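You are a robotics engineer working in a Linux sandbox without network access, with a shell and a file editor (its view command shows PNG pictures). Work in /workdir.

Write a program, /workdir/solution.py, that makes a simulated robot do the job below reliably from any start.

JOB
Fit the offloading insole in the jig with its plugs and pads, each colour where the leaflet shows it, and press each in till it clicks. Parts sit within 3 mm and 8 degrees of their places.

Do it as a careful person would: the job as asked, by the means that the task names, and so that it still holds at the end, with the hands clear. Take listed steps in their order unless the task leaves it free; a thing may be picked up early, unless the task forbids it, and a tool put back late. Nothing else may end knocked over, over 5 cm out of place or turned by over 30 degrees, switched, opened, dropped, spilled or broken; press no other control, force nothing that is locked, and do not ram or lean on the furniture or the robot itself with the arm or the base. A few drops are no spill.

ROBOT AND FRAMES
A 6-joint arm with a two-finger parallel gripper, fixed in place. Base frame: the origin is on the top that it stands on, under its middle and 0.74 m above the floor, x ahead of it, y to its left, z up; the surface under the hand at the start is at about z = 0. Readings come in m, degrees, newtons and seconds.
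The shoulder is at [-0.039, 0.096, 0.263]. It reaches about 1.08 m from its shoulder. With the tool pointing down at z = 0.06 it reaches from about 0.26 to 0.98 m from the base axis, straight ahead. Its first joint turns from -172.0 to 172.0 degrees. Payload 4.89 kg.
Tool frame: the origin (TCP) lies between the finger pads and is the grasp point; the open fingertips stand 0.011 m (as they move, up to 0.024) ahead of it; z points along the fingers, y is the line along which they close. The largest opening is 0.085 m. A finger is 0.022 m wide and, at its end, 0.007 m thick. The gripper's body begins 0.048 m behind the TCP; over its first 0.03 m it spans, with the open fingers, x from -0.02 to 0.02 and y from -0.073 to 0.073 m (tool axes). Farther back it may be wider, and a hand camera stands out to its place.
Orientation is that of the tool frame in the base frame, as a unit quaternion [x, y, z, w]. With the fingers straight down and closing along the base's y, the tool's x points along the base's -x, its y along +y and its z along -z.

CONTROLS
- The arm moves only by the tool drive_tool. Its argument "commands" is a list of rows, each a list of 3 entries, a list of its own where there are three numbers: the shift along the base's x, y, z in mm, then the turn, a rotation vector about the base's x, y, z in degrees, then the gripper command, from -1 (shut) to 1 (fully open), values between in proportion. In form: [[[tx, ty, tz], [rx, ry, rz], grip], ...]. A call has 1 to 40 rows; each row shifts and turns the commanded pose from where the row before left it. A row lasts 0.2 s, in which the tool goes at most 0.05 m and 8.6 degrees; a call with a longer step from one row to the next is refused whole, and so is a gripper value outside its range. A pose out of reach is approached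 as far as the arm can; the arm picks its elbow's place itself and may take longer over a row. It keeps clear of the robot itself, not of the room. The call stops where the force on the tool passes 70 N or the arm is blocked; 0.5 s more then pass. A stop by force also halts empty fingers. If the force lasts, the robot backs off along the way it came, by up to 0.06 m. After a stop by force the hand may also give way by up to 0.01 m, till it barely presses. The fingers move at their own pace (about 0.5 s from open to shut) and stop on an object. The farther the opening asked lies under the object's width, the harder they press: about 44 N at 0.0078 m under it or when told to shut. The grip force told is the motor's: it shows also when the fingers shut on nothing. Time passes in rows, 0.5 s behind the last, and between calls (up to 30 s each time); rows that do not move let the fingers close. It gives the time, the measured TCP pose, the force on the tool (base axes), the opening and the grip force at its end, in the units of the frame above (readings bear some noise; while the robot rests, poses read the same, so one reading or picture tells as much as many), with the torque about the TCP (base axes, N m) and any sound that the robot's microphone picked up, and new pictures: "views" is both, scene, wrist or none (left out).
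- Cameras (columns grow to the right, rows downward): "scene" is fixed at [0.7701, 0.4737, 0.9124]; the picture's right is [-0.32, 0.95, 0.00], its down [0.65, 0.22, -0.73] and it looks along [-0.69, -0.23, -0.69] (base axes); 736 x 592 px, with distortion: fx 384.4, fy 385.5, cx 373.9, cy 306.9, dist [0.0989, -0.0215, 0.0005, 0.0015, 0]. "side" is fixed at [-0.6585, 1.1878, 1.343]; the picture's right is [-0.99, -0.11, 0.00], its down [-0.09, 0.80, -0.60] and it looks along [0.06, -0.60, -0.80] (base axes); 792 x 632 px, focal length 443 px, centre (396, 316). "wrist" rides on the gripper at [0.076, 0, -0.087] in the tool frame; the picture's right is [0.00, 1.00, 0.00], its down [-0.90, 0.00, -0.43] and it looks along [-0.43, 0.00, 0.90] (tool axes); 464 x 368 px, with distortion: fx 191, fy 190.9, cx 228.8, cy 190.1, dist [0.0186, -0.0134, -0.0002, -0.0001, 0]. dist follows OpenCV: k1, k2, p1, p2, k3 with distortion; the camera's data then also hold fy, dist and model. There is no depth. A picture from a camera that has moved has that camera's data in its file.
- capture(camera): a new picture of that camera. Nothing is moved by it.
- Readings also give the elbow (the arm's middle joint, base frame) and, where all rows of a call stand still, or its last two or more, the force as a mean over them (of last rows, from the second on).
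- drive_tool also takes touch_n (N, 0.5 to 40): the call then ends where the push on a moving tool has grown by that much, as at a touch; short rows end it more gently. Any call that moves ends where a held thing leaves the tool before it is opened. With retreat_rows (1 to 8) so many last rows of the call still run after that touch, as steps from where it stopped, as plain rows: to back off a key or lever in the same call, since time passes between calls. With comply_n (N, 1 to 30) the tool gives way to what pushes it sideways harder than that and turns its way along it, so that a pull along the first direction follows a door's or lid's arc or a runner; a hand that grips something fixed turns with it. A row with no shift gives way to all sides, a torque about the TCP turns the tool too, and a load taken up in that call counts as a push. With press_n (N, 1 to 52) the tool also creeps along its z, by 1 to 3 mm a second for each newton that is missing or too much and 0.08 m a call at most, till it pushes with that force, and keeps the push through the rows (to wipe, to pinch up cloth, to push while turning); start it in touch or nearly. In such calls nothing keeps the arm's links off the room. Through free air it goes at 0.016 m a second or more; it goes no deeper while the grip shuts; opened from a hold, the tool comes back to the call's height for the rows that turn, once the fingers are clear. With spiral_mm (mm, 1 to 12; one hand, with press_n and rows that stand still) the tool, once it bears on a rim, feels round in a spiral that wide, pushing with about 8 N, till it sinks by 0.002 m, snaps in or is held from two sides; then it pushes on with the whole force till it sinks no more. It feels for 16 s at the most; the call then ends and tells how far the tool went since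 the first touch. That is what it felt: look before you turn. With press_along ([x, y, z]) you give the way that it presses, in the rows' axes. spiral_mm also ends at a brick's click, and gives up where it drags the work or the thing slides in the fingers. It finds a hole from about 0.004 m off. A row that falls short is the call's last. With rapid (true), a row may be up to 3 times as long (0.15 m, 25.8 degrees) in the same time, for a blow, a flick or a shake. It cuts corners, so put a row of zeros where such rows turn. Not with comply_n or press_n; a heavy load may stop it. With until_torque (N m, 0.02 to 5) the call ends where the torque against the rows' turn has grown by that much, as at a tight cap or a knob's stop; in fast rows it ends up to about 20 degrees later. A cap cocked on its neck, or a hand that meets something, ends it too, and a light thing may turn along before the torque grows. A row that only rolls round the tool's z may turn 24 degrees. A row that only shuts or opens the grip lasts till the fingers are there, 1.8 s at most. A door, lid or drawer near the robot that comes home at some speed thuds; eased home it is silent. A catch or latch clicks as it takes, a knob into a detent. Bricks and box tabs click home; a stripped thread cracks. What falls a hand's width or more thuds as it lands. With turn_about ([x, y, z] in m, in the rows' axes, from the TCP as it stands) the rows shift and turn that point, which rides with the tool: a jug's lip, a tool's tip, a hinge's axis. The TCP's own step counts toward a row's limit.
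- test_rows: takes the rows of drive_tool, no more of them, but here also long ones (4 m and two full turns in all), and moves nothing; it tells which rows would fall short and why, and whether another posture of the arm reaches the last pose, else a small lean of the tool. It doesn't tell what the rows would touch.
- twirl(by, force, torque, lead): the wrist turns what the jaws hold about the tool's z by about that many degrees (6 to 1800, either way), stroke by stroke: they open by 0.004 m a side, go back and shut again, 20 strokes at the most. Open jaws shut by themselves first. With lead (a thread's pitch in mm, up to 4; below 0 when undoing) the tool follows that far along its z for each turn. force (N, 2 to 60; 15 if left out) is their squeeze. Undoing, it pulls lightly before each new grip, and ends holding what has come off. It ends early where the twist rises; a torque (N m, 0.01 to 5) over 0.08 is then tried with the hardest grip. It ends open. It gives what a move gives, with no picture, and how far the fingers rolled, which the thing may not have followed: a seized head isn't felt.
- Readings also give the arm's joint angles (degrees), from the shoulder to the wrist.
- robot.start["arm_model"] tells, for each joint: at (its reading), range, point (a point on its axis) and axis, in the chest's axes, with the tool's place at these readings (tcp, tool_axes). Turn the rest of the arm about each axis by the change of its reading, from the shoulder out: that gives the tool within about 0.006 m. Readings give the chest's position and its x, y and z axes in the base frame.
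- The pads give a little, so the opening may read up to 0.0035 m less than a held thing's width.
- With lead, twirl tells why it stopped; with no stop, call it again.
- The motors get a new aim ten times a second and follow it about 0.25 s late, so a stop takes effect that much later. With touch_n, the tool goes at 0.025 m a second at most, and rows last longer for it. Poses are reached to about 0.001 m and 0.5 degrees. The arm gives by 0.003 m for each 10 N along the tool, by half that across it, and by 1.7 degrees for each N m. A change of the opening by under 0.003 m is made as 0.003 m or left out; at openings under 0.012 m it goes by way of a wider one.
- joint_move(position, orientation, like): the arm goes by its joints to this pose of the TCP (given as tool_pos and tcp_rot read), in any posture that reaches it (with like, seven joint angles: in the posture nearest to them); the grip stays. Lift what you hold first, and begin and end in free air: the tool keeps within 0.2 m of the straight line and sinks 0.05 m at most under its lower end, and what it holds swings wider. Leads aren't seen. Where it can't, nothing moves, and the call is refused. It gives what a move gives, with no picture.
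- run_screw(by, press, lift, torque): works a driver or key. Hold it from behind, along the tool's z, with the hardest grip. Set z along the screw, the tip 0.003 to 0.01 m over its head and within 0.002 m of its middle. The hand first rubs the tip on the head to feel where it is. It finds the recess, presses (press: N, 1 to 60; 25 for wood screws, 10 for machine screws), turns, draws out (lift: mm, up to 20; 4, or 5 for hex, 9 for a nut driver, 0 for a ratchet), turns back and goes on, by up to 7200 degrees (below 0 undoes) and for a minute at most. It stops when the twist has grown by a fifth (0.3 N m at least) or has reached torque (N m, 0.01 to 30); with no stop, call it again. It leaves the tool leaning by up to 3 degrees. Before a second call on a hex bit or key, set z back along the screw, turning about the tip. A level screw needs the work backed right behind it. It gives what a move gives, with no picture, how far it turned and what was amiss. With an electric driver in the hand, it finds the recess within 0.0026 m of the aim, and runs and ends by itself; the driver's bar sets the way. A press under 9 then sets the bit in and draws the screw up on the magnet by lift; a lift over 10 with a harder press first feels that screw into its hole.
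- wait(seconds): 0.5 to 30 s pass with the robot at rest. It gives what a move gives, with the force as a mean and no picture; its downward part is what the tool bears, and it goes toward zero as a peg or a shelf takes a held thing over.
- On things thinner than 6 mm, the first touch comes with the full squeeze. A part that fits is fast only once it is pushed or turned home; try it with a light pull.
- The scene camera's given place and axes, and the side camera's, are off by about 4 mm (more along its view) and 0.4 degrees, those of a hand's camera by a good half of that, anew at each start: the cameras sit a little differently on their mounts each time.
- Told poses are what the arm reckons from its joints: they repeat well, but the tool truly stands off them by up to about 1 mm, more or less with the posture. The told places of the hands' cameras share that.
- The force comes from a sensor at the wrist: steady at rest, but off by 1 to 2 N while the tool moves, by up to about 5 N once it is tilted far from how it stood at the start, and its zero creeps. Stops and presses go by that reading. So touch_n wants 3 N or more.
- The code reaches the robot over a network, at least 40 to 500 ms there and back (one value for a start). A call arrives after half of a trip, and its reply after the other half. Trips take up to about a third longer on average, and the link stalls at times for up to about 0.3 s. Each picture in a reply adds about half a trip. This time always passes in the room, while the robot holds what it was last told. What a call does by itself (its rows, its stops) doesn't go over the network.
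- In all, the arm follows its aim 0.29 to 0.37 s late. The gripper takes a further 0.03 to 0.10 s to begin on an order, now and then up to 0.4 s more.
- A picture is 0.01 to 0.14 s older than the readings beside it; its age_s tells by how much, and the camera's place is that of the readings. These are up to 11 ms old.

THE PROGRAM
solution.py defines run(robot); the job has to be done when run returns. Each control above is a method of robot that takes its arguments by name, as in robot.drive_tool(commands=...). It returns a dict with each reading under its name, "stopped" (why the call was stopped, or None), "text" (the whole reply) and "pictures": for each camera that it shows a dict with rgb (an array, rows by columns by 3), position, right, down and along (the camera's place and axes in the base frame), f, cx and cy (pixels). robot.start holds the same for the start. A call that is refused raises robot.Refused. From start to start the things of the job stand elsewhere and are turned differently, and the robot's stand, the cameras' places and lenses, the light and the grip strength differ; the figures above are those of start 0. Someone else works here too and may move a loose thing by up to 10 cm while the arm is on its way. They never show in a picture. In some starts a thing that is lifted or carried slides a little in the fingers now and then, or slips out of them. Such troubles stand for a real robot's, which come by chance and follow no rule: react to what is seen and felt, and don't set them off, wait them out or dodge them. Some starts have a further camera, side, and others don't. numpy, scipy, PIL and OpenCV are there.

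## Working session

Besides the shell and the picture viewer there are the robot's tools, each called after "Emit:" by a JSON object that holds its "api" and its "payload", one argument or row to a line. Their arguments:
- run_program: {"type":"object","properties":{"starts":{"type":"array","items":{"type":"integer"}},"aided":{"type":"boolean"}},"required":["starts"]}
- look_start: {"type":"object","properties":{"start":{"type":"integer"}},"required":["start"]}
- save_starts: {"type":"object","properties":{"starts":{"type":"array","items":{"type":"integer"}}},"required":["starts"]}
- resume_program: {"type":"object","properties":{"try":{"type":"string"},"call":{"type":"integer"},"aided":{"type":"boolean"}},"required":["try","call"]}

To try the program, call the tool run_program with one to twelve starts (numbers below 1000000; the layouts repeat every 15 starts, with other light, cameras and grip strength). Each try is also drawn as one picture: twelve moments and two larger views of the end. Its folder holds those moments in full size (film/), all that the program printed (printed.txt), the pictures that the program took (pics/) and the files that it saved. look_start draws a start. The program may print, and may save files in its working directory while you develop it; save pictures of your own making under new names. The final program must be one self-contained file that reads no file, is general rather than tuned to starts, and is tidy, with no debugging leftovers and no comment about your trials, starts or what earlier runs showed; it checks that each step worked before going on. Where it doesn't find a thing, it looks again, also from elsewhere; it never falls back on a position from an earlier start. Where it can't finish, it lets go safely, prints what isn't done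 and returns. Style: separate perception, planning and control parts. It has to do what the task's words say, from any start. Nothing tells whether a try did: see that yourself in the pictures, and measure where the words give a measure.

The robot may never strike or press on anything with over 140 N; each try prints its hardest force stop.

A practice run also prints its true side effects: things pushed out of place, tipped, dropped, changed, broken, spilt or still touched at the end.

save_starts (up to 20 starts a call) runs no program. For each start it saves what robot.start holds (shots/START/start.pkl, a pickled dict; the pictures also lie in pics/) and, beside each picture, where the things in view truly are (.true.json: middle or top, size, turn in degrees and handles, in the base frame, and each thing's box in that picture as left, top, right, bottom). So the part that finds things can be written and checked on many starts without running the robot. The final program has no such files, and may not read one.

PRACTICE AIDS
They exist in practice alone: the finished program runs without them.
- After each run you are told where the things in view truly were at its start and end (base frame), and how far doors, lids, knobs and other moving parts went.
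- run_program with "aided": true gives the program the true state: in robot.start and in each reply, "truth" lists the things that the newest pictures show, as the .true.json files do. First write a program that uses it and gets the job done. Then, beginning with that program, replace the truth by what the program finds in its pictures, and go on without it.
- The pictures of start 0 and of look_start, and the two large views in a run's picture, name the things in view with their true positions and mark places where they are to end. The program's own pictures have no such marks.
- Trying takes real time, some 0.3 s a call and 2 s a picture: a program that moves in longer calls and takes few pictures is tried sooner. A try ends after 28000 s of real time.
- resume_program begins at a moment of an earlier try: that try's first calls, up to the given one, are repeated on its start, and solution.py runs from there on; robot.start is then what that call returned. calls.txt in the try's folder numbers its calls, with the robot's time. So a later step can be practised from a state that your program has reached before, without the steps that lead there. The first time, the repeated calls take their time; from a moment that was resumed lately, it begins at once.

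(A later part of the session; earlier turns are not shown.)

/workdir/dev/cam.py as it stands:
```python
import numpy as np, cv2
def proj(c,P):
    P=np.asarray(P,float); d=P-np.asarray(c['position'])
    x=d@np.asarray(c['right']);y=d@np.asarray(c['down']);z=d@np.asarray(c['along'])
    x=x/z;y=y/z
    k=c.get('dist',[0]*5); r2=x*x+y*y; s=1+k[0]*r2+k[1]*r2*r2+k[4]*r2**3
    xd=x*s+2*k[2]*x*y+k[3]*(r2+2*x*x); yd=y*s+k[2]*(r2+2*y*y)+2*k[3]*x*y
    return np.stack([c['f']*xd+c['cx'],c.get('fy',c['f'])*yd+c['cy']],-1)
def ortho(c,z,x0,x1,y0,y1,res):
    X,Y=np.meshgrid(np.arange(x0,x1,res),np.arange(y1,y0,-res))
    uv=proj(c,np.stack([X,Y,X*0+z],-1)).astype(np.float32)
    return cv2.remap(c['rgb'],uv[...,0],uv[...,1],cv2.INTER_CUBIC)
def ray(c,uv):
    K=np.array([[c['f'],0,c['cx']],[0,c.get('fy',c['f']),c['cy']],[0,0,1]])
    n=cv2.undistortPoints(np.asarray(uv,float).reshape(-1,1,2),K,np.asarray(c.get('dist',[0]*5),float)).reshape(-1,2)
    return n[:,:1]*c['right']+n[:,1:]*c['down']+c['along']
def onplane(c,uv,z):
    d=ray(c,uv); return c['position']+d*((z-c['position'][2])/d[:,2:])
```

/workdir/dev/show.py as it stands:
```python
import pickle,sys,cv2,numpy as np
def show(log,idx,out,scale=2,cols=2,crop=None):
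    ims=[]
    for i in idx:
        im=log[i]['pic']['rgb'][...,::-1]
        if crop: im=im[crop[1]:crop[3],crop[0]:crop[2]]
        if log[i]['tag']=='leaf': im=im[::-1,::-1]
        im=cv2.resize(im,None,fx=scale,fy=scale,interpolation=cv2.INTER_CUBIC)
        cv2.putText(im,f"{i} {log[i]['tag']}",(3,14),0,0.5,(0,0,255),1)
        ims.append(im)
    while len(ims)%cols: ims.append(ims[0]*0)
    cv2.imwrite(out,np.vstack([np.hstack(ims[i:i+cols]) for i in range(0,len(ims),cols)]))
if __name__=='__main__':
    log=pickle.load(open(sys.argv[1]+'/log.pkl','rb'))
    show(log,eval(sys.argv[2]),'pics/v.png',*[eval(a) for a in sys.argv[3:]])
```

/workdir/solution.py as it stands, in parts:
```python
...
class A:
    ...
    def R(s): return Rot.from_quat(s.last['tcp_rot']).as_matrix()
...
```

View /workdir/pics/v.png

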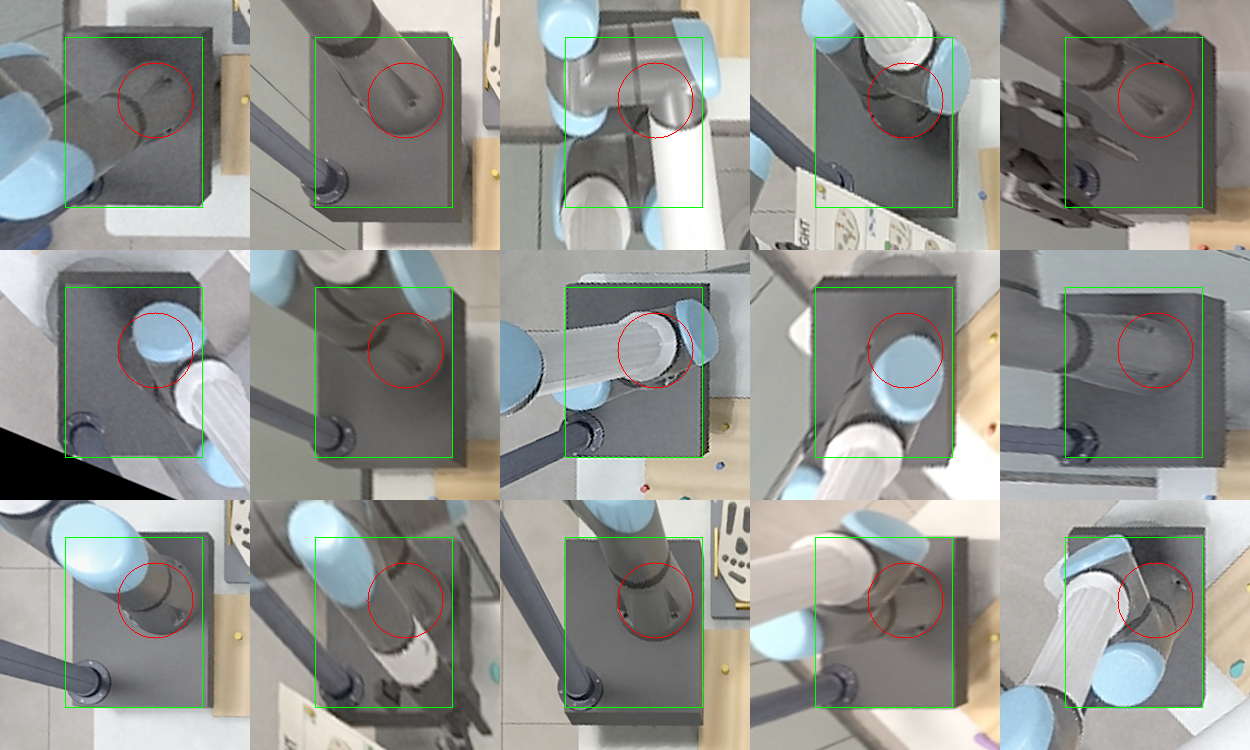

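```bash
cd /workdir; mkdir -p src
cat > src/00_head.py <<'E'
"""Fits the offloading insole with its plugs and pads, as its leaflet shows.

The file has four parts: geometry (what the hand and the kit look like), perception (where
things are in pictures), planning (grasps and clear paths) and control (the moves and the job).
Lengths are in metres and angles in degrees unless a name says otherwise.
"""
import itertools
from dataclasses import dataclass, field

import cv2
import numpy as np
from scipy import ndimage
from scipy.spatial import ConvexHull
from scipy.spatial.transform import Rotation

MM = 0.001
UP = np.array([0.0, 0.0, 1.0])


# ======================================================================================
# Geometry: poses
# ======================================================================================

def unit(v):
    v = np.asarray(v, float)
    return v / np.maximum(np.linalg.norm(v, axis=-1, keepdims=True), 1e-12)


def turn(axis, degrees):
    """Rotation matrix about an axis, given as a vector or as 'x', 'y' or 'z'."""
    if isinstance(axis, str):
        axis = np.eye(3)["xyz".index(axis)]
    return cv2.Rodrigues(unit(axis) * np.radians(degrees))[0]


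def rotvec(matrix):
    return Rotation.from_matrix(matrix).as_rotvec(degrees=True)


def from_rotvec(vector):
    return cv2.Rodrigues(np.radians(np.asarray(vector, float)))[0]


def wrap(degrees, period=360.0):
    return (degrees + period / 2) % period - period / 2


def angle_between(a, b):
    return np.degrees(np.arccos(np.clip(unit(a) @ unit(b), -1, 1)))


def shortest_turn(a, b):
    """The least rotation that takes direction a to direction b."""
    axis = np.cross(a, b)
    return turn(axis, angle_between(a, b)) if np.linalg.norm(axis) > 1e-9 else np.eye(3)


class Pose:
    """A rigid placement: rotation matrix R and position p."""

    def __init__(self, R=None, p=(0, 0, 0)):
        self.R = np.eye(3) if R is None else np.array(R, float)
        self.p = np.array(p, float)

    def __matmul__(self, other):
        return Pose(self.R @ other.R, self.R @ other.p + self.p)

    def __call__(self, points):
        return np.asarray(points, float) @ self.R.T + self.p

    def inv(self):
        return Pose(self.R.T, -self.R.T @ self.p)

    def shifted(self, shift):
        return Pose(self.R, self.p + shift)

    def nudged(self, step):
        """Moved by step[:3] (mm) and turned in place by step[3:] (degrees), in the outer axes."""
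        return Pose(from_rotvec(step[3:]) @ self.R, self.p + np.asarray(step[:3]) * MM)

    def step_from(self, other):
        """The step with which other.nudged gives this pose."""
        return np.r_[(self.p - other.p) / MM, rotvec(self.R @ other.R.T)]

    @property
    def yaw(self):
        return np.degrees(np.arctan2(self.R[1, 0] - self.R[0, 1], self.R[0, 0] + self.R[1, 1]))

    @property
    def tilt(self):
        return angle_between(self.R[:, 2], UP)


def level(position, yaw):
    return Pose(turn("z", yaw), position)


FINGERS_DOWN = np.diag([-1.0, 1.0, -1.0])


def hand_down(yaw):
    """Tool axes with the fingers down and the hand camera looking towards this bearing."""
    return turn("z", yaw) @ FINGERS_DOWN

E
cat > dev/kin.py <<'E'
MAX_OPENING=0.085
MOUNT = Pose(np.array([[0, 1, 0], [-0.9026, 0, -0.4305], [-0.4305, 0, 0.9026]]).T, [0.0758, -0.0006, -0.0856])

def box_distance(points, low, high):
    out = np.maximum(np.asarray(low) - points, points - np.asarray(high))
    return np.linalg.norm(np.maximum(out, 0), axis=-1) + np.minimum(out.max(axis=-1), 0)


def segment_distance(points, a, b):
    a, b = np.asarray(a, float), np.asarray(b, float)
    t = np.clip((points - a) @ (b - a) / ((b - a) @ (b - a)), 0, 1)
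    return np.linalg.norm(points - a - t[:, None] * (b - a), axis=-1)


class Kinematics:
    """The arm in its elbow-up posture, with the link lengths taken from the robot's own model."""

    def __init__(self, start):
        model = start["arm_model"]
        point, axis = np.array(model["point"]), np.array(model["axis"])
        tcp, tool_z = np.array(model["tcp"]), np.array(model["tool_axes"])[2]
        self.origin = point[0] + start["chest position"]
        self.limits = np.array(model["range"])[[0, 1, 3, 4, 5, 6]]
        across = lambda v: np.linalg.norm(np.cross(v, axis[1]))
        self.upper_arm = across(point[3] - point[1])
        self.forearm = across(point[4] - point[3])
        self.hand = (tcp - point[5]) @ tool_z
        self.wrist = (point[5] - tcp) @ axis[5]
        self.offset = (point[5] - point[0]) @ axis[1]

    def solve(self, tool):
        """Joint angles and the link corners for a tool pose, or None if it is out of reach."""
        z = tool.R[:, 2]
        hub = tool.p - self.hand * z - self.origin
        radius = np.hypot(hub[0], hub[1])
        if radius < self.offset + 0.02:
            return None
        pan = np.arctan2(hub[1], hub[0]) - np.arcsin(self.offset / radius)
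        out, side = np.array([np.cos(pan), np.sin(pan), 0]), np.array([-np.sin(pan), np.cos(pan), 0])
        back = unit(np.cross(side, z))
        knuckle = hub + self.wrist * back
        r, h = knuckle @ out, knuckle[2]
        bend = (r * r + h * h - self.upper_arm ** 2 - self.forearm ** 2) / (2 * self.upper_arm * self.forearm)
        if abs(bend) > 1:
            return None
        bend = np.arccos(bend)
        lift = np.arctan2(r, h) - np.arctan2(self.forearm * np.sin(bend), self.upper_arm + self.forearm * np.cos(bend))
        pitch = lift + bend - np.arctan2(back[2], -back @ out)
        roll = np.arctan2(tool.R[:, 0] @ np.cross(z, back), tool.R[:, 0] @ back)
        angles = np.degrees([pan, lift, bend, pitch, np.arccos(z @ side), roll])
        elbow = self.upper_arm * (np.sin(lift) * out + np.cos(lift) * UP)
        shoulder = self.offset * side
        corners = np.array([shoulder, shoulder + elbow, elbow, knuckle - shoulder, knuckle, hub]) + self.origin
        return angles, corners

def chain(a,b,n,r):
    return np.c_[np.linspace(a,b,n),np.full(n,r)]

HAND_BALLS=np.array([[0,0,-0.21,0.045],[0,0,-0.17,0.043],[0,0,-0.135,0.042],[0,0,-0.10,0.042],[0,0.045,-0.07,0.028],[0,-0.045,-0.07,0.028],
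   [0,0.05,-0.035,0.02],[0,-0.05,-0.035,0.02],[0.082,0,-0.1,0.027],[0.055,0,-0.125,0.025]])

class Room:
    def __init__(s,kin,leaflet): s.kin=kin; s.leaflet=leaflet
    def clearance(s,tool):
        sol=s.kin.solve(tool)
        if sol is None: return -1
        q,c=sol
        m=np.minimum(q-s.kin.limits[:,0],s.kin.limits[:,1]-q).min()
        if m<7: return -0.5
        hand=np.c_[tool(HAND_BALLS[:,:3]),HAND_BALLS[:,3]]
        wrist=np.vstack([chain(c[3],c[4],4,0.055),chain(c[4],c[5],3,0.055),hand])
        arm=np.vstack([chain(c[0],c[1],8,0.06),chain(c[2],c[3],9,0.045)])
        al=np.vstack([arm,wrist]); P,r=al[:,:3],al[:,3]
        d=[(box_distance(P,[-.125,-.217,.068],[.152,.127,.1])-r).min(),(segment_distance(P,[-.085,-.17,.1],[-.085,-.17,1.1])-0.03-r).min(),(P[:,2]-r).min()-0.015]
        L=s.leaflet.inv()(P)
        slope=(L[:,1]+0.0965)*-0.808+L[:,2]*0.589
        d.append((np.maximum(box_distance(L,[-.21,-.0965,0],[.21,.12,.265]),slope)-r).min())
        P,r=wrist[:,:3],wrist[:,3]; o=s.kin.origin
        d.append((segment_distance(P,o-[0,0,.16],o+[0,0,.02])-0.065-r).min())
        d.append((segment_distance(P,o,c[0])-0.065-r).min())
        d.append((segment_distance(P,c[0],c[1])-0.05-r).min())
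        d.append((segment_distance(hand[2:,:3],c[2],c[3])-0.045-hand[2:,3]).min())
        s.d=d
        return min(d)
    def coords(s,t):
        v=t.p-s.kin.origin; b=np.degrees(np.arctan2(v[1],v[0]))
        lean=shortest_turn(-UP,t.R[:,2]); yaw=Pose(lean.T@t.R@FINGERS_DOWN).yaw
        sol=s.kin.solve(t); q=sol[0] if sol else [b,0,0,0,0,wrap(b-yaw)]
        want=q[0]-q[5]
        return np.r_[b,np.hypot(v[0],v[1]),t.p[2],want+wrap(yaw-want)-b,(turn('z',-b)@rotvec(lean))[:2]]
    def pose(s,c):
        Z=turn('z',c[0])
        return Pose(Z@from_rotvec([c[4],c[5],0])@hand_down(c[3]),Z@[c[1],0,c[2]]+[*s.kin.origin[:2],0])
    def leg(s,a,b):
        d=b-a
        n=int(np.ceil(max(np.linalg.norm([np.radians(d[0])*max(a[1],b[1]),d[1],d[2]])/0.04,(abs(d[0]+d[3])+np.hypot(d[4],d[5])+abs(d[0])*0.3)/7.5,1e-3)))
        return [s.pose(a+d*k/n) for k in range(1,n+1)]
    def route(s,t0,t1,floor=0.07):
        a,b=s.coords(t0),s.coords(t1)
        need=min(0.015,s.clearance(t0)-0.002,s.clearance(t1)-0.002)
        for h,r in [(floor,None),(floor,.33),(.14,None),(.14,.33),(.14,.45),(.22,None),(.22,.33),(.34,None),(.34,.4)]:
            a1,b1=a.copy(),b.copy(); a1[2]=max(a[2],h); b1[2]=max(b[2],h)
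            w=[a,a1,b1,b]
            if r:
                a2,b2=a1.copy(),b1.copy(); a2[1]=b2[1]=r; w=[a,a1,a2,b2,b1,b]
            path=[p for u,v in zip(w,w[1:]) if np.abs(u-v).max()>1e-6 for p in s.leg(u,v)]
            if all(s.clearance(p)>need for p in path): return path
        return None
import pickle
class Dev:
    def __init__(s,robot,leaflet):
        s.r=robot; s.last=robot.start; s.g=1.0; s.log=[]; s.kin=Kinematics(robot.start); s.room=Room(s.kin,leaflet)
    @property
    def tool(s): return Pose(Rotation.from_quat(s.last['tcp_rot']).as_matrix(),s.last['tool_pos'])
    def follow(s,path,**kw):
        rows=[];a=s.tool
        for b in path:
            d=b.step_from(a); rows.append([d[:3].tolist(),d[3:].tolist(),s.g]); a=b
        while rows:
            s.last=s.r.drive_tool(commands=rows[:40],**kw); rows=rows[40:]
            if s.last['stopped']: print('STOP',s.last['stopped']); break
    def go(s,t,floor=0.07):
        if s.room.clearance(t)<0.005: return False
        p=s.room.route(s.tool,t,floor)
        if p is None: print('no route'); return False
        s.follow(p); return True
    def line(s,t,step=40,**kw):
        a=s.tool; d=t.step_from(a); n=int(np.ceil(max(np.linalg.norm(d[:3])/step,np.linalg.norm(d[3:])/8,1e-3)))
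        s.follow([a.nudged(d*k/n) for k in range(1,n+1)],**kw)
    def rows(s,rows,**kw):
        s.last=s.r.drive_tool(commands=[[list(map(float,r[:3])),list(map(float,r[3:6])) or [0,0,0],s.g] for r in rows],**kw); return s.last
    def grip(s,w):
        s.g=float(np.clip(w/MAX_OPENING*2-1,-1,1)); return s.rows([[0,0,0]])
    def snap(s,tag=''):
        r=s.r.capture(camera='wrist'); pic=r['pictures']['wrist']; t=s.tool
        s.log.append(dict(tag=tag,pic=pic,p=t.p,R=t.R,truth=r.get('truth'),w=s.last['gripper_width'],q=s.last['joint angles']))
        return r
    def save(s): pickle.dump(s.log,open('log.pkl','wb'))
E
cat src/00_head.py dev/kin.py > /tmp/t.py; cat >> /tmp/t.py <<'E'
np.set_printoptions(precision=3,suppress=True,linewidth=200)
for s in range(0,15,2):
    st=pickle.load(open(f'shots/{s}/start.pkl','rb')); k=Kinematics(st)
    q,c=k.solve(Pose(Rotation.from_quat(st['tcp_rot']).as_matrix(),st['tool_pos'])); print(q,st['joint angles'],c[2],st['elbow'])
print(vars(k))
log=pickle.load(open('runs/003_start0/log.pkl','rb'))
for i in(6,7,8): print(k.solve(Pose(log[i]['R'],log[i]['p']))[0])
E
python3 /tmp/t.py
```

```text
[ 45.822  -6.385 117.11  110.725  90.     45.822] [45.8, -6.3, 0.0, 117.1, 110.7, 90.0, 45.8] [ 0.027 -0.034  0.685] [0.0219, -0.029, 0.6852]
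[ 95.506  17.053  88.857 105.693  89.863  95.965] [95.5, 17.0, 0.0, 88.9, 105.7, 89.9, 96.0] [0.048 0.124 0.669] [0.0411, 0.1231, 0.6691]
[-67.678 -10.136 112.233 102.097  90.    -67.793] [-67.6, -10.1, 0.0, 112.3, 102.2, 90.1, -67.7] [0.032 0.069 0.681] [0.038, 0.072, 0.6812]
[-84.875   7.885 102.019 109.904  90.    -84.875] [-84.9, 7.9, 0.0, 102.0, 109.9, 90.0, -84.9] [ 0.065 -0.058  0.684] [0.0719, -0.0581, 0.684]
[-38.566   5.699 112.959 118.659  90.    -38.566] [-38.5, 5.7, 0.0, 112.9, 118.7, 90.0, -38.6] [ 0.093 -0.026  0.686] [0.098, -0.021, 0.686]
[ 56.148  11.88  106.695 118.481  90.064  56.149] [56.1, 11.9, 0.0, 106.8, 118.6, 90.1, 56.2] [0.109 0.073 0.679] [0.103, 0.0759, 0.6791]
[ 44.664   5.138  98.344 103.401  89.919  44.779] [44.7, 5.2, 0.0, 98.3, 103.4, 90.0, 44.8] [0.087 0.027 0.686] [0.0821, 0.0319, 0.6859]
[ 22.361   4.62  109.402 114.022  90.     22.361] [22.4, 4.6, 0.0, 109.4, 114.0, 90.0, 22.4] [0.092 0.013 0.687] [0.0891, 0.02, 0.6868]
{'origin': array([0.06 , 0.   , 0.263]), 'limits': array([[-170.,  170.],
       [ -95.,  112.],
       [   2.,  164.],
       [ -66.,  273.],
       [-170.,  170.],
       [-175.,  175.]]), 'upper_arm': np.float64(0.42509270830960866), 'forearm': np.float64(0.39197012938838843), 'hand': np.float64(0.24204408), 'wrist': np.float64(0.09993963000000006), 'offset': np.float64(0.13402793999999998)}
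[ 17.205   6.182 141.867 128.325  84.269  16.208]
[  2.622  14.014 151.325 145.352  88.353   2.099]
[ 27.819  22.524 136.594 140.75   81.773  26.719]
```

```bash
cd /workdir; cat > dev/e2.py <<'E'
def run(robot):
    np.set_printoptions(precision=4,suppress=True,linewidth=200)
    a=Dev(robot,level([0.53,0.215,0],-90))
    def view(tag,pt,yaw,tilt,dist,off,minz=0.05):
        # camera looks at pt 'off' degrees above the image centre
        R=hand_down(yaw)@turn('y',-tilt)
        d=R@MOUNT.R@[0,-np.sin(np.radians(off)),np.cos(np.radians(off))]
        t=Pose(R,np.array(pt)-d*dist-R@MOUNT.p)
        t.p[2]=max(t.p[2],minz)
        if a.go(t): a.snap(tag); return True
        print('skip',tag,yaw,tilt,a.room.clearance(t))
    for y in(0.15,0.23,0.31):
        for yaw,tilt,dist in[(0,0,.13),(0,-20,.14),(60,0,.13),(-60,0,.13),(150,0,.14),(-110,0,.14)]:
            view('insole',[0.221,y,0.023],yaw,tilt,dist,15,0.05)
    T={}
    for t in a.snap('x')['truth']: print(t['name'],t['centre'],t.get('yaw'))
    def find(name,near):
        c=[t for t in a.snap('x')['truth'] if t['name']==name]
        return min(c,key=lambda t:np.linalg.norm(np.array(t['centre'][:2])-near))
    for name,xy in[('arch pad',[.36,.449]),('heel plug',[.376,.606]),('toe bar',[.213,.67]),('soft plug',[.24,.602]),('forefoot dome',[.379,.006]),('side wedge',[.315,-.22])]:
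        view('x',[*xy,0.013],0,0,.2,15)
        t=find(name,xy); c=t['centre']; print(t)
        for yaw in(-120,-60,0,60,120,165):
            view(name,c,yaw,30,.115,0,0.045)
        for yaw in(0,90):
            view(name,c,yaw,0,.115,22,0.04)
    a.go(Pose(hand_down(0),[0.15,0.48,0.1]))
    a.go(Pose(hand_down(0),[0.07,0.40,0.1]))
    for w in(.085,.07,.055,.04,.025,.014,0):
        a.grip(w); a.snap('fingers'); 
    for w in(0,.014,.025,.04,.055,.07,.085):
        a.grip(w); a.line(Pose(hand_down(0),[0.07,0.40,0.03]))
        r=a.rows([[0,0,-1]]*25,touch_n=3); print(w,r['gripper_width'],r['tool_pos'],r['force'],r['stopped'],r['time'])
        r=a.r.wait(seconds=0.5); print('   ',r['tool_pos'],r['force'])
        a.rows([[0,0,10]])
    for k in range(8):
        r=a.rows([[0.1*(k>=3),0,0]],views='wrist'); print(r['tool_pos'],r['tcp_rot'],r['pictures']['wrist']['position'],r['pictures']['wrist']['along'])
    print(r['text'])
    a.save()
E
cat src/00_head.py dev/kin.py dev/e2.py > solution.py
```

```text
(no output)
```

Emit:
{"api": "run_program", "payload": {
  "starts": [10],
  "aided": true
}}

```text
start 10: the program ran to its end; ended at 343 s after 172 calls; force stops 1, the hardest at 70 N; side effects: none; picture: runs/004_start10/film.png
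truly, at the start (base frame, m): heel plug middle [0.376, 0.606, 0.013], turned 41.0 degrees; arch pad middle [0.36, 0.449, 0.016], turned -89.0 degrees; side wedge middle [0.315, -0.22, 0.014], turned -16.0 degrees; forefoot dome middle [0.379, 0.006, 0.015], turned 78.0 degrees; toe bar middle [0.213, 0.67, 0.014], turned -129.0 degrees; soft plug middle [0.404, -0.057, 0.007], turned 117.0 degrees; medium plug middle [0.409, 0.493, 0.007], turned -75.0 degrees; firm plug middle [0.329, -0.164, 0.013], turned -170.0 degrees; firm plug middle [0.19, 0.472, 0.013], turned -75.0 degrees; medium plug middle [0.185, -0.052, 0.013], turned -110.0 degrees; soft plug middle [0.24, 0.602, 0.013], turned 96.0 degrees; insole left board middle [0.26, 0.552, 0.004], turned -90.0 degrees; offloading insole middle [0.221, 0.23, 0.017], turned -90.0 degrees; insole jig middle [0.225, 0.23, 0.01], turned -90.0 degrees; blue shorts middle [0.562, 0.647, 0.032], its own corners (two of the hem, then the upper outer ends) [[0.602, 0.606, 0.001], [0.574, 0.733, 0.002], [0.525, 0.698, 0.002], [0.515, 0.562, 0.001]], the middle of its top edge [0.454, 0.651, 0.004], 23% lying open
truly, at the end (base frame, m): heel plug middle [0.376, 0.606, 0.013], turned 41.0 degrees; arch pad middle [0.36, 0.515, 0.016], turned -88.0 degrees; side wedge middle [0.315, -0.22, 0.014], turned -16.0 degrees; forefoot dome middle [0.379, 0.006, 0.015], turned 78.0 degrees; toe bar middle [0.213, 0.67, 0.014], turned -129.0 degrees; soft plug middle [0.404, -0.057, 0.007], turned 117.0 degrees; firm plug middle [0.329, -0.164, 0.013], turned -170.0 degrees; firm plug middle [0.19, 0.472, 0.013], turned -75.0 degrees; medium plug middle [0.185, -0.052, 0.013], turned -110.0 degrees; insole jig middle [0.225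, 0.23, 0.01], turned -90.0 degrees; offloading insole middle [0.221, 0.23, 0.017], turned -90.0 degrees; insole left board middle [0.26, 0.552, 0.004], turned -90.0 degrees
ged by as much as was asked; the commanded pose now lies on the row's line, as far along as the tool got 296.6
    [0.0699, 0.4004, 0.0236] [0.5, 0.4, 0.1]
0.04 0.04 [0.0698, 0.4003, 0.0222] [0.5, 0.3, -0.8] stopped in row 11: the force on the tool changed by as much as was asked; the commanded pose now lies on the row's line, as far along as the tool got 304.2
    [0.0697, 0.4003, 0.0222] [0.1, -0.3, -1.3]
0.055 0.0549 [0.0697, 0.4003, 0.0196] [1.1, -0.1, -1.3] stopped in row 14: the force on the tool changed by as much as was asked; the commanded pose now lies on the row's line, as far along as the tool got 312.4
    [0.0697, 0.4004, 0.0196] [0.8, -0.6, -1.1]
0.07 0.0699 [0.0703, 0.3995, 0.016] [0.6, -0.4, -0.6] stopped in row 16: the force on the tool changed by as much as was asked; the commanded pose now lies on the row's line, as far along as the tool got 320.9
    [0.0703, 0.3995, 0.016] [-0.1, -0.7, -0.4]
0.085 0.0848 [0.0699, 0.4007, 0.0105] [0.0, 1.2, 0.8] stopped in row 22: the force on the tool changed by as much as was asked; the commanded pose now lies on the row's line, as far along as the tool got 330.7
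    [0.0699, 0.4007, 0.0105] [-0.3, 0.8, 0.6]
[0.0699, 0.4008, 0.0205] [-0.001, 1.0, -0.001, 0.001] [-0.0062  0.3998  0.1059] [ 0.4303 -0.0003 -0.9027]
[0.0699, 0.4008, 0.0205] [-0.001, 1.0, -0.001, 0.001] [-0.0062  0.3998  0.1059] [ 0.4303 -0.0002 -0.9027]
[0.0699, 0.4008, 0.0205] [-0.001, 1.0, -0.001, 0.001] [-0.0062  0.3998  0.1059] [ 0.4303 -0.0002 -0.9027]
[0.0699, 0.4008, 0.0205] [-0.001, 1.0, -0.001, 0.001] [-0.0062  0.3998  0.1059] [ 0.4303 -0.0002 -0.9027]
[0.0699, 0.4008, 0.0205] [-0.001, 1.0, -0.001, 0.001] [-0.0062  0.3998  0.1059] [ 0.4303 -0.0002 -0.9027]
[0.0699, 0.4008, 0.0205] [-0.001, 1.0, -0.001, 0.001] [-0.0062  0.3998  0.1059] [ 0.4303 -0.0002 -0.9027]
[0.0699, 0.4008, 0.0205] [-0.001, 1.0, -0.001, 0.001] [-0.0062  0.3998  0.1059] [ 0.4303 -0.0002 -0.9027]
[0.0699, 0.4008, 0.0205] [-0.001, 1.0, -0.001, 0.001] [-0.0062  0.3998  0.1059] [ 0.4303 -0.0002 -0.9027]
time: 342.3
tool_pos: [0.0699, 0.4008, 0.0205]
tcp_rot: [-0.001, 1.0, -0.001, 0.001]
force: [0.2, 0.5, -1.3]
ft_torque: [-0.07, 0.03, -0.01]
gripper_width: 0.0848
finger_force: 0.2
joint angles: [69.1, 26.3, 0.0, 140.5, 166.7, 90.1, 69.0]
elbow: [0.1209, 0.178, 0.6439]
joints allow a turn about the tool's z of: [100.0, -240.0]
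chest position: [0.0, -0.0001, 0.2628]
chest axes: [[1.0, 0.0, 0.0], [0.0, 1.0, 0.0], [0.0, 0.0, 1.0]]
stops so far: 1, the hardest at 70 N
```

```bash
cd /workdir; grep -v "^\(time\|tool_pos\|tcp\|force\|ft_\|grip\|finger\|joint\|elbow\|chest\)" runs/004_start10/printed.txt | cut -c1-170 | sed -n '1,60p' | grep -v "^[a-z ]* \[0"; python3 - <<'E'
import pickle
log=pickle.load(open('/workdir/runs/004_start10/log.pkl','rb'))
print([(i,l['tag'][:5]) for i,l in enumerate(log)])
E
awk '{t=$2; if (t-p>5) print; p=t}' runs/004_start10/calls.txt | head -40 | tr '\n' ';'
```

```text
skip insole 0 0 -0.5
skip insole 60 0 -0.5
skip insole -60 0 -0.5
skip insole 150 0 -0.5
skip insole -110 0 -0.5
skip insole -60 0 -0.5
skip insole 150 0 -0.5
skip insole -110 0 -0.5
{'name': 'arch pad', 'centre': [0.36, 0.449, 0.016], 'size': [0.057, 0.024, 0.017], 'yaw': -89.0, 'tilt': 0, 'foot_top_z': [0.008, 0.025]}
skip arch pad 165 30 0.0021001117440834043
{'name': 'heel plug', 'centre': [0.376, 0.606, 0.013], 'size': [0.036, 0.036, 0.01], 'yaw': 41.0, 'tilt': 0, 'foot_top_z': [0.008, 0.019]}
skip heel plug -120 30 -0.5
{'name': 'toe bar', 'centre': [0.213, 0.67, 0.014], 'size': [0.027, 0.038, 0.013], 'yaw': -129.0, 'tilt': 0, 'foot_top_z': [0.008, 0.021]}
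skip toe bar -120 30 -0.5
{'name': 'soft plug', 'centre': [0.24, 0.602, 0.013], 'size': [0.016, 0.014, 0.01], 'yaw': 96.0, 'tilt': 0, 'foot_top_z': [0.008, 0.019]}
skip soft plug -120 30 -0.5
{'name': 'forefoot dome', 'centre': [0.379, 0.006, 0.015], 'size': [0.038, 0.028, 0.015], 'yaw': 78.0, 'tilt': 0, 'foot_top_z': [0.008, 0.023]}
skip forefoot dome -60 30 -0.5
skip forefoot dome 0 30 -0.5
skip forefoot dome 60 30 -0.5
skip forefoot dome 165 30 -0.5
STOP stopped in row 23: the force on the tool passed its limit at 70 N (the readings are from after the stop); the commanded pose is now the measured one
{'name': 'side wedge', 'centre': [0.315, -0.22, 0.014], 'size': [0.072, 0.023, 0.013], 'yaw': -16.0, 'tilt': 0, 'foot_top_z': [0.008, 0.021]}
skip side wedge -60 30 -0.5
skip side wedge 0 30 -0.5
skip side wedge 120 30 -0.5
skip side wedge 90 0 -0.5
0 0.0 [0.0696, 0.4005, 0.0234] [0.3, -0.3, 0.1] stopped in row 9: the force on the tool changed by as much as was asked; the commanded pose now lies on the row's line, as
0.014 0.014 [0.0698, 0.4004, 0.0238] [0.4, -0.1, -1.0] stopped in row 9: the force on the tool changed by as much as was asked; the commanded pose now lies on the row's l
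0.025 0.0248 [0.0699, 0.4004, 0.0236] [0.7, 0.1, 0.3] stopped in row 9: the force on the tool changed by as much as was asked; the commanded pose now lies on the row's li
0.04 0.04 [0.0698, 0.4003, 0.0222] [0.5, 0.3, -0.8] stopped in row 11: the force on the tool changed by as much as was asked; the commanded pose now lies on the row's lin
0.055 0.0549 [0.0697, 0.4003, 0.0196] [1.1, -0.1, -1.3] stopped in row 14: the force on the tool changed by as much as was asked; the commanded pose now lies on the row's
0.07 0.0699 [0.0703, 0.3995, 0.016] [0.6, -0.4, -0.6] stopped in row 16: the force on the tool changed by as much as was asked; the commanded pose now lies on the row's l
0.085 0.0848 [0.0699, 0.4007, 0.0105] [0.0, 1.2, 0.8] stopped in row 22: the force on the tool changed by as much as was asked; the commanded pose now lies on the row's l
[0.0699, 0.4008, 0.0205] [-0.001, 1.0, -0.001, 0.001] [-0.0062  0.3998  0.1059] [ 0.4303 -0.0003 -0.9027]
[0.0699, 0.4008, 0.0205] [-0.001, 1.0, -0.001, 0.001] [-0.0062  0.3998  0.1059] [ 0.4303 -0.0002 -0.9027]
[0.0699, 0.4008, 0.0205] [-0.001, 1.0, -0.001, 0.001] [-0.0062  0.3998  0.1059] [ 0.4303 -0.0002 -0.9027]
[0.0699, 0.4008, 0.0205] [-0.001, 1.0, -0.001, 0.001] [-0.0062  0.3998  0.1059] [ 0.4303 -0.0002 -0.9027]
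[0.0699, 0.4008, 0.0205] [-0.001, 1.0, -0.001, 0.001] [-0.0062  0.3998  0.1059] [ 0.4303 -0.0002 -0.9027]
[(0, 'insol'), (1, 'insol'), (2, 'insol'), (3, 'insol'), (4, 'insol'), (5, 'insol'), (6, 'insol'), (7, 'insol'), (8, 'insol'), (9, 'insol'), (10, 'x'), (11, 'x'), (12, 'x'), (13, 'arch '), (14, 'arch '), (15, 'arch '), (16, 'arch '), (17, 'arch '), (18, 'arch '), (19, 'arch '), (20, 'x'), (21, 'x'), (22, 'heel '), (23, 'heel '), (24, 'heel '), (25, 'heel '), (26, 'heel '), (27, 'heel '), (28, 'heel '), (29, 'x'), (30, 'x'), (31, 'toe b'), (32, 'toe b'), (33, 'toe b'), (34, 'toe b'), (35, 'toe b'), (36, 'toe b'), (37, 'toe b'), (38, 'x'), (39, 'x'), (40, 'soft '), (41, 'soft '), (42, 'soft '), (43, 'soft '), (44, 'soft '), (45, 'soft '), (46, 'soft '), (47, 'x'), (48, 'x'), (49, 'foref'), (50, 'foref'), (51, 'foref'), (52, 'foref'), (53, 'x'), (54, 'x'), (55, 'side '), (56, 'side '), (57, 'side '), (58, 'side '), (59, 'finge'), (60, 'finge'), (61, 'finge'), (62, 'finge'), (63, 'finge'), (64, 'finge'), (65, 'finge')]
17 34.3 s drive_tool;19 42.7 s drive_tool;25 53.6 s drive_tool;35 76.0 s drive_tool;52 111.5 s drive_tool;69 147.2 s drive_tool;86 183.1 s drive_tool;90 194.2 s drive_tool;93 200.2 s drive_tool;95 209.4 s drive_tool;98 216.7 s drive_tool;105 231.4 s drive_tool;107 239.6 s drive_tool;109 248.9 s drive_tool;112 258.2 s drive_tool;114 264.2 s drive_tool;162 330.7 s drive_tool;
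```

```bash
cd /workdir; cat src/00_head.py dev/kin.py > /tmp/t.py; cat >> /tmp/t.py <<'E'
np.set_printoptions(precision=3,suppress=True,linewidth=200)
log=pickle.load(open('runs/004_start10/log.pkl','rb'))
st=pickle.load(open('shots/10/start.pkl','rb')); k=Kinematics(st); room=Room(k,level([0.53,0.215,0],-90))
for i in(51,52,53,55):
    t=Pose(log[i]['R'],log[i]['p']); print(i,t.p,room.coords(t),log[i]['q'],room.clearance(t),np.array(room.d))
print([t for l in log for t in l['truth'] if 'leaf' in t['name']][:1])
E
python3 /tmp/t.py; python3 dev/show.py runs/004_start10 "[52,53,55]" 1 3; ls runs/004_start10/film
```

```text
51 [0.447 0.007 0.055] [ 1.006  0.387  0.055 -1.006  0.008  0.458] [-19.2, 18.2, 0.0, 142.0, 159.8, 90.1, -19.2] 0.02175050395033683 [0.103 0.223 0.055 0.022 0.146 0.148 0.136 0.101]
52 [0.378 0.074 0.044] [13.21   0.326  0.044 77.114 -0.097 -0.061] [-11.0, 16.6, 0.0, 152.3, 169.0, 90.1, -101.2] 0.031159995222500205 [0.103 0.227 0.044 0.031 0.077 0.079 0.078 0.11 ]
53 [ 0.354 -0.22   0.125] [-36.783   0.368   0.125  36.324   0.252   0.044] [-58.3, 2.3, 0.0, 142.6, 144.7, 89.8, -57.9] 0.09263827005768391 [0.104 0.138 0.124 0.169 0.137 0.144 0.133 0.093]
55 [ 0.308 -0.231  0.045] [-42.933   0.339   0.045 -76.93  -29.307  -6.674] [-45.9, 30.1, 0.0, 150.8, 189.9, 118.8, 71.7] 0.040187791503151674 [0.093 0.205 0.04  0.119 0.087 0.088 0.086 0.073]
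[{'name': 'insole leaflet', 'centre': [0.533, 0.198, 0.133], 'size': [0.42, 0.193, 0.265], 'yaw': -91.0, 'tilt': 0, 'foot_top_z': [0.0, 0.265]}]
00_0s.png
01_18s.png
02_43s.png
03_62s.png
04_84s.png
05_111s.png
06_147s.png
07_176s.png
08_211s.png
09_258s.png
10_304s.png
11_343s.png
```

View /workdir/pics/v.png

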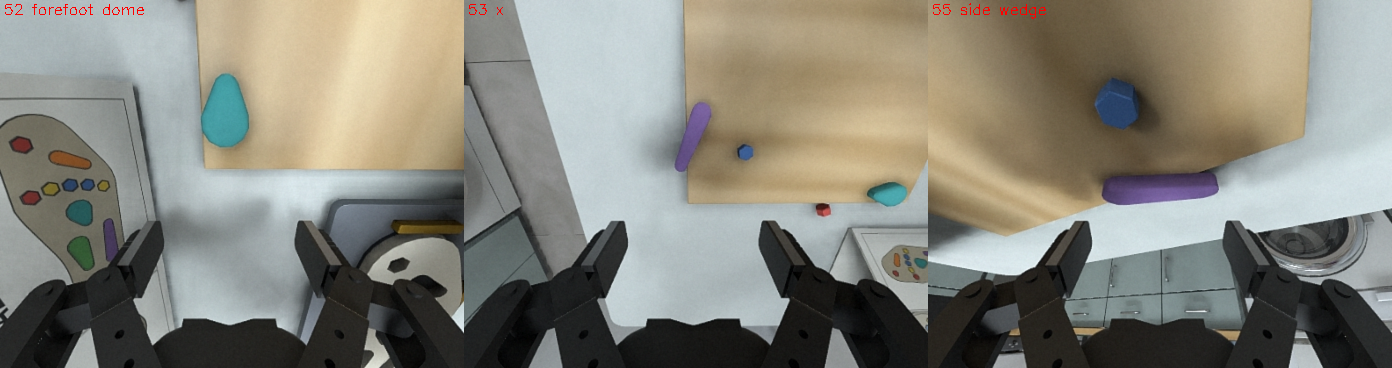

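```bash
cd /workdir
cat src/00_head.py dev/kin.py dev/cam.py > /tmp/t.py; cat >> /tmp/t.py <<'E'
np.set_printoptions(precision=2,suppress=True,linewidth=200)
log=pickle.load(open('runs/004_start10/log.pkl','rb'))
c=log[1]['pic']
im=ortho(c,0.023,0.14,0.30,0.07,0.39,0.00025)
im=np.rot90(im)  # toe to the right, medial up
cv2.imwrite('pics/v.png',im[...,::-1])
E
python3 /tmp/t.py
```

```text
(no output)
```

View /workdir/pics/v.png

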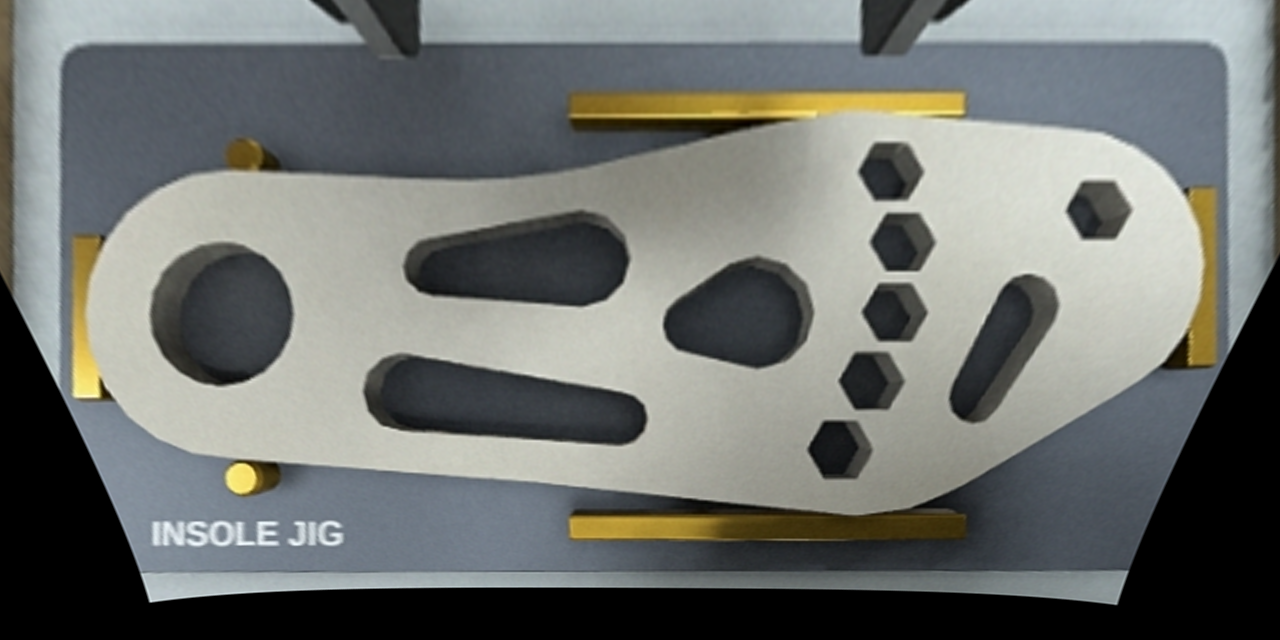

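```bash
cd /workdir; cat src/00_head.py dev/kin.py dev/cam.py > dev/lib0.py; cat > dev/fit_insole.py <<'E'
from lib0 import *
from scipy.optimize import least_squares
np.set_printoptions(precision=2,suppress=True,linewidth=200)
def px(u,v): return [(u-644)*.25,(320-v)*.25-1]
S=[(24,[*px(222,314),17.8]),(12,[*px(434,267),7.2,*px(582,258),11.8]),(12,[*px(402,392),9.5,*px(621,418),6.5]),(12,[*px(690,324),6.5,*px(758,312),13.7]),(12,[*px(1030,302),7,*px(973,398),6])]+[(6,[*px(*q),8.2]) for q in[(891,171),(902,241),(895,311),(871,380),(840,449),(1098,210)]]
def ring(n,x,y,r):
    a=np.arange(n)*2*np.pi/n; return np.c_[x+r*np.cos(a),y+r*np.sin(a)]
def verts(n,p): return np.vstack([ring(n,*p[i:i+3]) for i in range(0,len(p),3)])
W=[]
for n,p in S:
    V=verts(n,p); h=ConvexHull(V).vertices; w=[]
    for a,b in zip(h,np.roll(h,-1)):
        L=np.linalg.norm(V[a]-V[b]); m=max(1,int((L-2)/1.5))
        for t in (np.arange(m)-(m-1)/2)*1.5/L+.5: w.append((a,b,t))
    W.append(np.array(w))
def samples(x):
    P=[];T=[];k=0
    for (n,p),w in zip(S,W):
        V=verts(n,x[k:k+len(p)]);k+=len(p); a,b=V[w[:,0].astype(int)],V[w[:,1].astype(int)]
        P.append(a+(b-a)*w[:,2:]);T.append(unit(b-a))
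    P=np.vstack(P);T=np.vstack(T); return np.c_[P,P[:,0]*0]*MM,np.c_[T,T[:,0]*0]
def campose(c): 
    return Pose(Rotation.from_matrix(np.array([c['right'],c['down'],c['along']]).T).as_matrix(),c['position'])
def withpose(c,T): return dict(c,position=T.p,right=T.R[:,0],down=T.R[:,1],along=T.R[:,2])
def run(name,idx,use_tool=False,sp=0.3,sr=0.05,x0=None):
    log=pickle.load(open(f'runs/{name}/log.pkl','rb')); L=[log[i] for i in idx]
    tools=[Pose(l['R'],l['p']) if use_tool else campose(l['pic'])@MOUNT.inv() for l in L]
    xs=np.concatenate([p for n,p in S]) if x0 is None else x0; ns=len(xs)
    x=np.r_[xs,np.zeros(9+6*len(L))]
    def cams(x): 
        return [withpose(l['pic'],t.nudged(x[ns+9+6*i:ns+15+6*i])@MOUNT.nudged(x[ns:ns+6])) for i,(l,t) in enumerate(zip(L,tools))]
    def ins(x): return level([.221,.23,.023],-90).nudged([0,0,x[ns+6],x[ns+7],x[ns+8],0])
    G=[ndimage.gaussian_filter(l['pic']['rgb'].astype(float).mean(2),0.5) for l in L]
    for R in(6,4,2,1.5,1.5):
        P,T=samples(x[:ns]); I=ins(x); obs=[]
        for c,g in zip(cams(x),G):
            uv=proj(c,I(P)); t=unit(proj(c,I(P+T*1e-4))-uv); n=np.c_[-t[:,1],t[:,0]]
            s=np.arange(-R-.5,R+.51,.25); Q=uv[:,None]+s[None,:,None]*n[:,None]
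            pr=ndimage.map_coordinates(g,[Q[...,1],Q[...,0]],order=3,mode='nearest')
            d=pr[:,4:]-pr[:,:-4]; sd=s[2:-2]; k=np.clip(np.argmax(d*np.exp(-(sd/R)**2/2),1),1,len(sd)-2); r=np.arange(len(k))
            for _ in range(3): k=np.clip(k+(d[r,k+1]>d[r,k])-(d[r,k-1]>d[r,k]).astype(int),1,len(sd)-2)
            a,b,e=d[r,k-1],d[r,k],d[r,k+1]; off=sd[k]+.25*np.clip((a-e)/(2*(a-2*b+e)-1e-9),-1,1)
            ok=(b>8)&(b>=a)&(b>=e)&(uv>4).all(1)&(uv[:,0]<460)&(uv[:,1]<215)&(pr[:,-1]>90)
            obs.append((ok,(uv+off[:,None]*n)[ok],n[ok]))
        def res(x):
            P,_=samples(x[:ns]); P=ins(x)(P)
            e=np.concatenate([((proj(c,P[ok])-q)*n).sum(1) for c,(ok,q,n) in zip(cams(x),obs)])
            e=np.sign(e)*np.sqrt(np.log1p((e/.3)**2))
            return np.r_[e,x[ns:ns+6]/[3,3,3,.3,.3,.3],x[ns+6:ns+9]/[2,.3,.3],(x[ns+9:].reshape(-1,6)/[sp,sp,sp,sr,sr,sr]).ravel(),(x[:ns]-xs)/(5 if x0 is None else .02)]
        sol=least_squares(res,x,max_nfev=8,diff_step=None,x_scale=1.0); x=sol.x
    print(name,'tool' if use_tool else 'cam','cost',sol.cost,sum(o[0].sum() for o in obs),'mount',x[ns:ns+6],'ins',x[ns+6:ns+9]); print(x[ns+9:].reshape(-1,6))
    return x[:ns]
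if __name__=='__main__':
    x=run('004_start10',range(10)); k=0
    for n,p in S: print(n,x[k:k+len(p)]); k+=len(p)
    np.save('dev/holes.npy',x)
    run('004_start10',range(10),True)
E
time python3 dev/fit_insole.py
```

```text
004_start10 cam cost 204.20068411272305 2885 mount [ 0.66  0.96 -2.73  0.05 -0.02  0.12] ins [ 0.01 -0.1   0.  ]
[[ 0.12  0.18  0.04  0.    0.   -0.03]
 [ 0.05 -0.04 -0.    0.   -0.   -0.01]
 [-0.1   0.09 -0.12 -0.01 -0.01 -0.04]
 [-0.03 -0.25  0.06 -0.01 -0.01  0.02]
 [ 0.02  0.03 -0.09  0.01  0.01  0.01]
 [ 0.06  0.11  0.05 -0.02 -0.   -0.02]
 [ 0.07 -0.01 -0.02  0.01  0.01  0.  ]
 [-0.02 -0.11  0.09 -0.    0.01  0.05]
 [ 0.   -0.03  0.01  0.01 -0.    0.03]
 [-0.13  0.06 -0.01  0.01 -0.   -0.01]]
24 [-107.82    0.58   18.37]
12 [-53.75  12.53   7.38 -15.69  14.54  12.34]
12 [-61.77 -19.45   9.89  -5.76 -26.42   6.84]
12 [12.22 -2.46  7.38 29.22  0.54 14.38]
12 [ 98.23   2.49   7.87  84.2  -21.44   6.38]
6 [63.25 36.53  8.54]
6 [66.23 18.52  8.51]
6 [64.23  0.54  8.53]
6 [ 58.22 -16.97   8.53]
6 [ 50.19 -34.44   8.53]
6 [116.25  26.5    8.53]
004_start10 tool cost 218.63208921075562 2882 mount [ 0.8   0.93 -3.01  0.03  0.    0.27] ins [ 0.25 -0.08 -0.03]
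[[ 0.13  0.   -0.18 -0.03 -0.02 -0.06]
 [-0.13 -0.22  0.11  0.05  0.02  0.06]
 [-0.07  0.09 -0.   -0.04 -0.03 -0.03]
 [-0.31  0.25  0.2   0.    0.   -0.02]
 [ 0.18  0.06  0.17  0.02  0.04  0.09]
 [ 0.01 -0.12 -0.04 -0.04 -0.01 -0.04]
 [ 0.21 -0.2  -0.07  0.02  0.01  0.01]
 [-0.02  0.24 -0.07  0.    0.    0.07]
 [ 0.04  0.   -0.06  0.02 -0.01 -0.08]
 [-0.01 -0.07 -0.07  0.01 -0.    0.03]]
real	0m10.121s
user	0m16.989s
sys	0m0.175s
```

```bash
cd /workdir
cat > dev/crops.py <<'E'
from lib0 import *
log=pickle.load(open('runs/004_start10/log.pkl','rb'))
rows=[]
for name,idx,h in[('arch pad',[13,14,15,16,17],60),('heel plug',[22,23,24,25,27],50),('toe bar',[31,32,33,34,35],45),('soft plug',[40,41,42,43,45],24),('forefoot dome',[49,50,51,52,52],45),('side wedge',[55,56,57,58,58],70)]:
    r=[]
    for i in idx:
        l=log[i]; c=l['pic']; T=[t for t in l['truth'] if t['name']==name]
        uv=min([proj(c,t['centre']) for t in T],key=lambda u:np.hypot(u[0]-229,u[1]-150))
        im=cv2.getRectSubPix(c['rgb'],(2*h,int(1.4*h)),tuple(map(float,uv)))
        r.append(cv2.resize(im,(320,224),interpolation=cv2.INTER_CUBIC)[::-1,::-1,::-1])
    rows.append(np.hstack(r))
cv2.imwrite('pics/v.png',np.vstack(rows))
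E
python3 dev/crops.py
```

```text
(no output)
```

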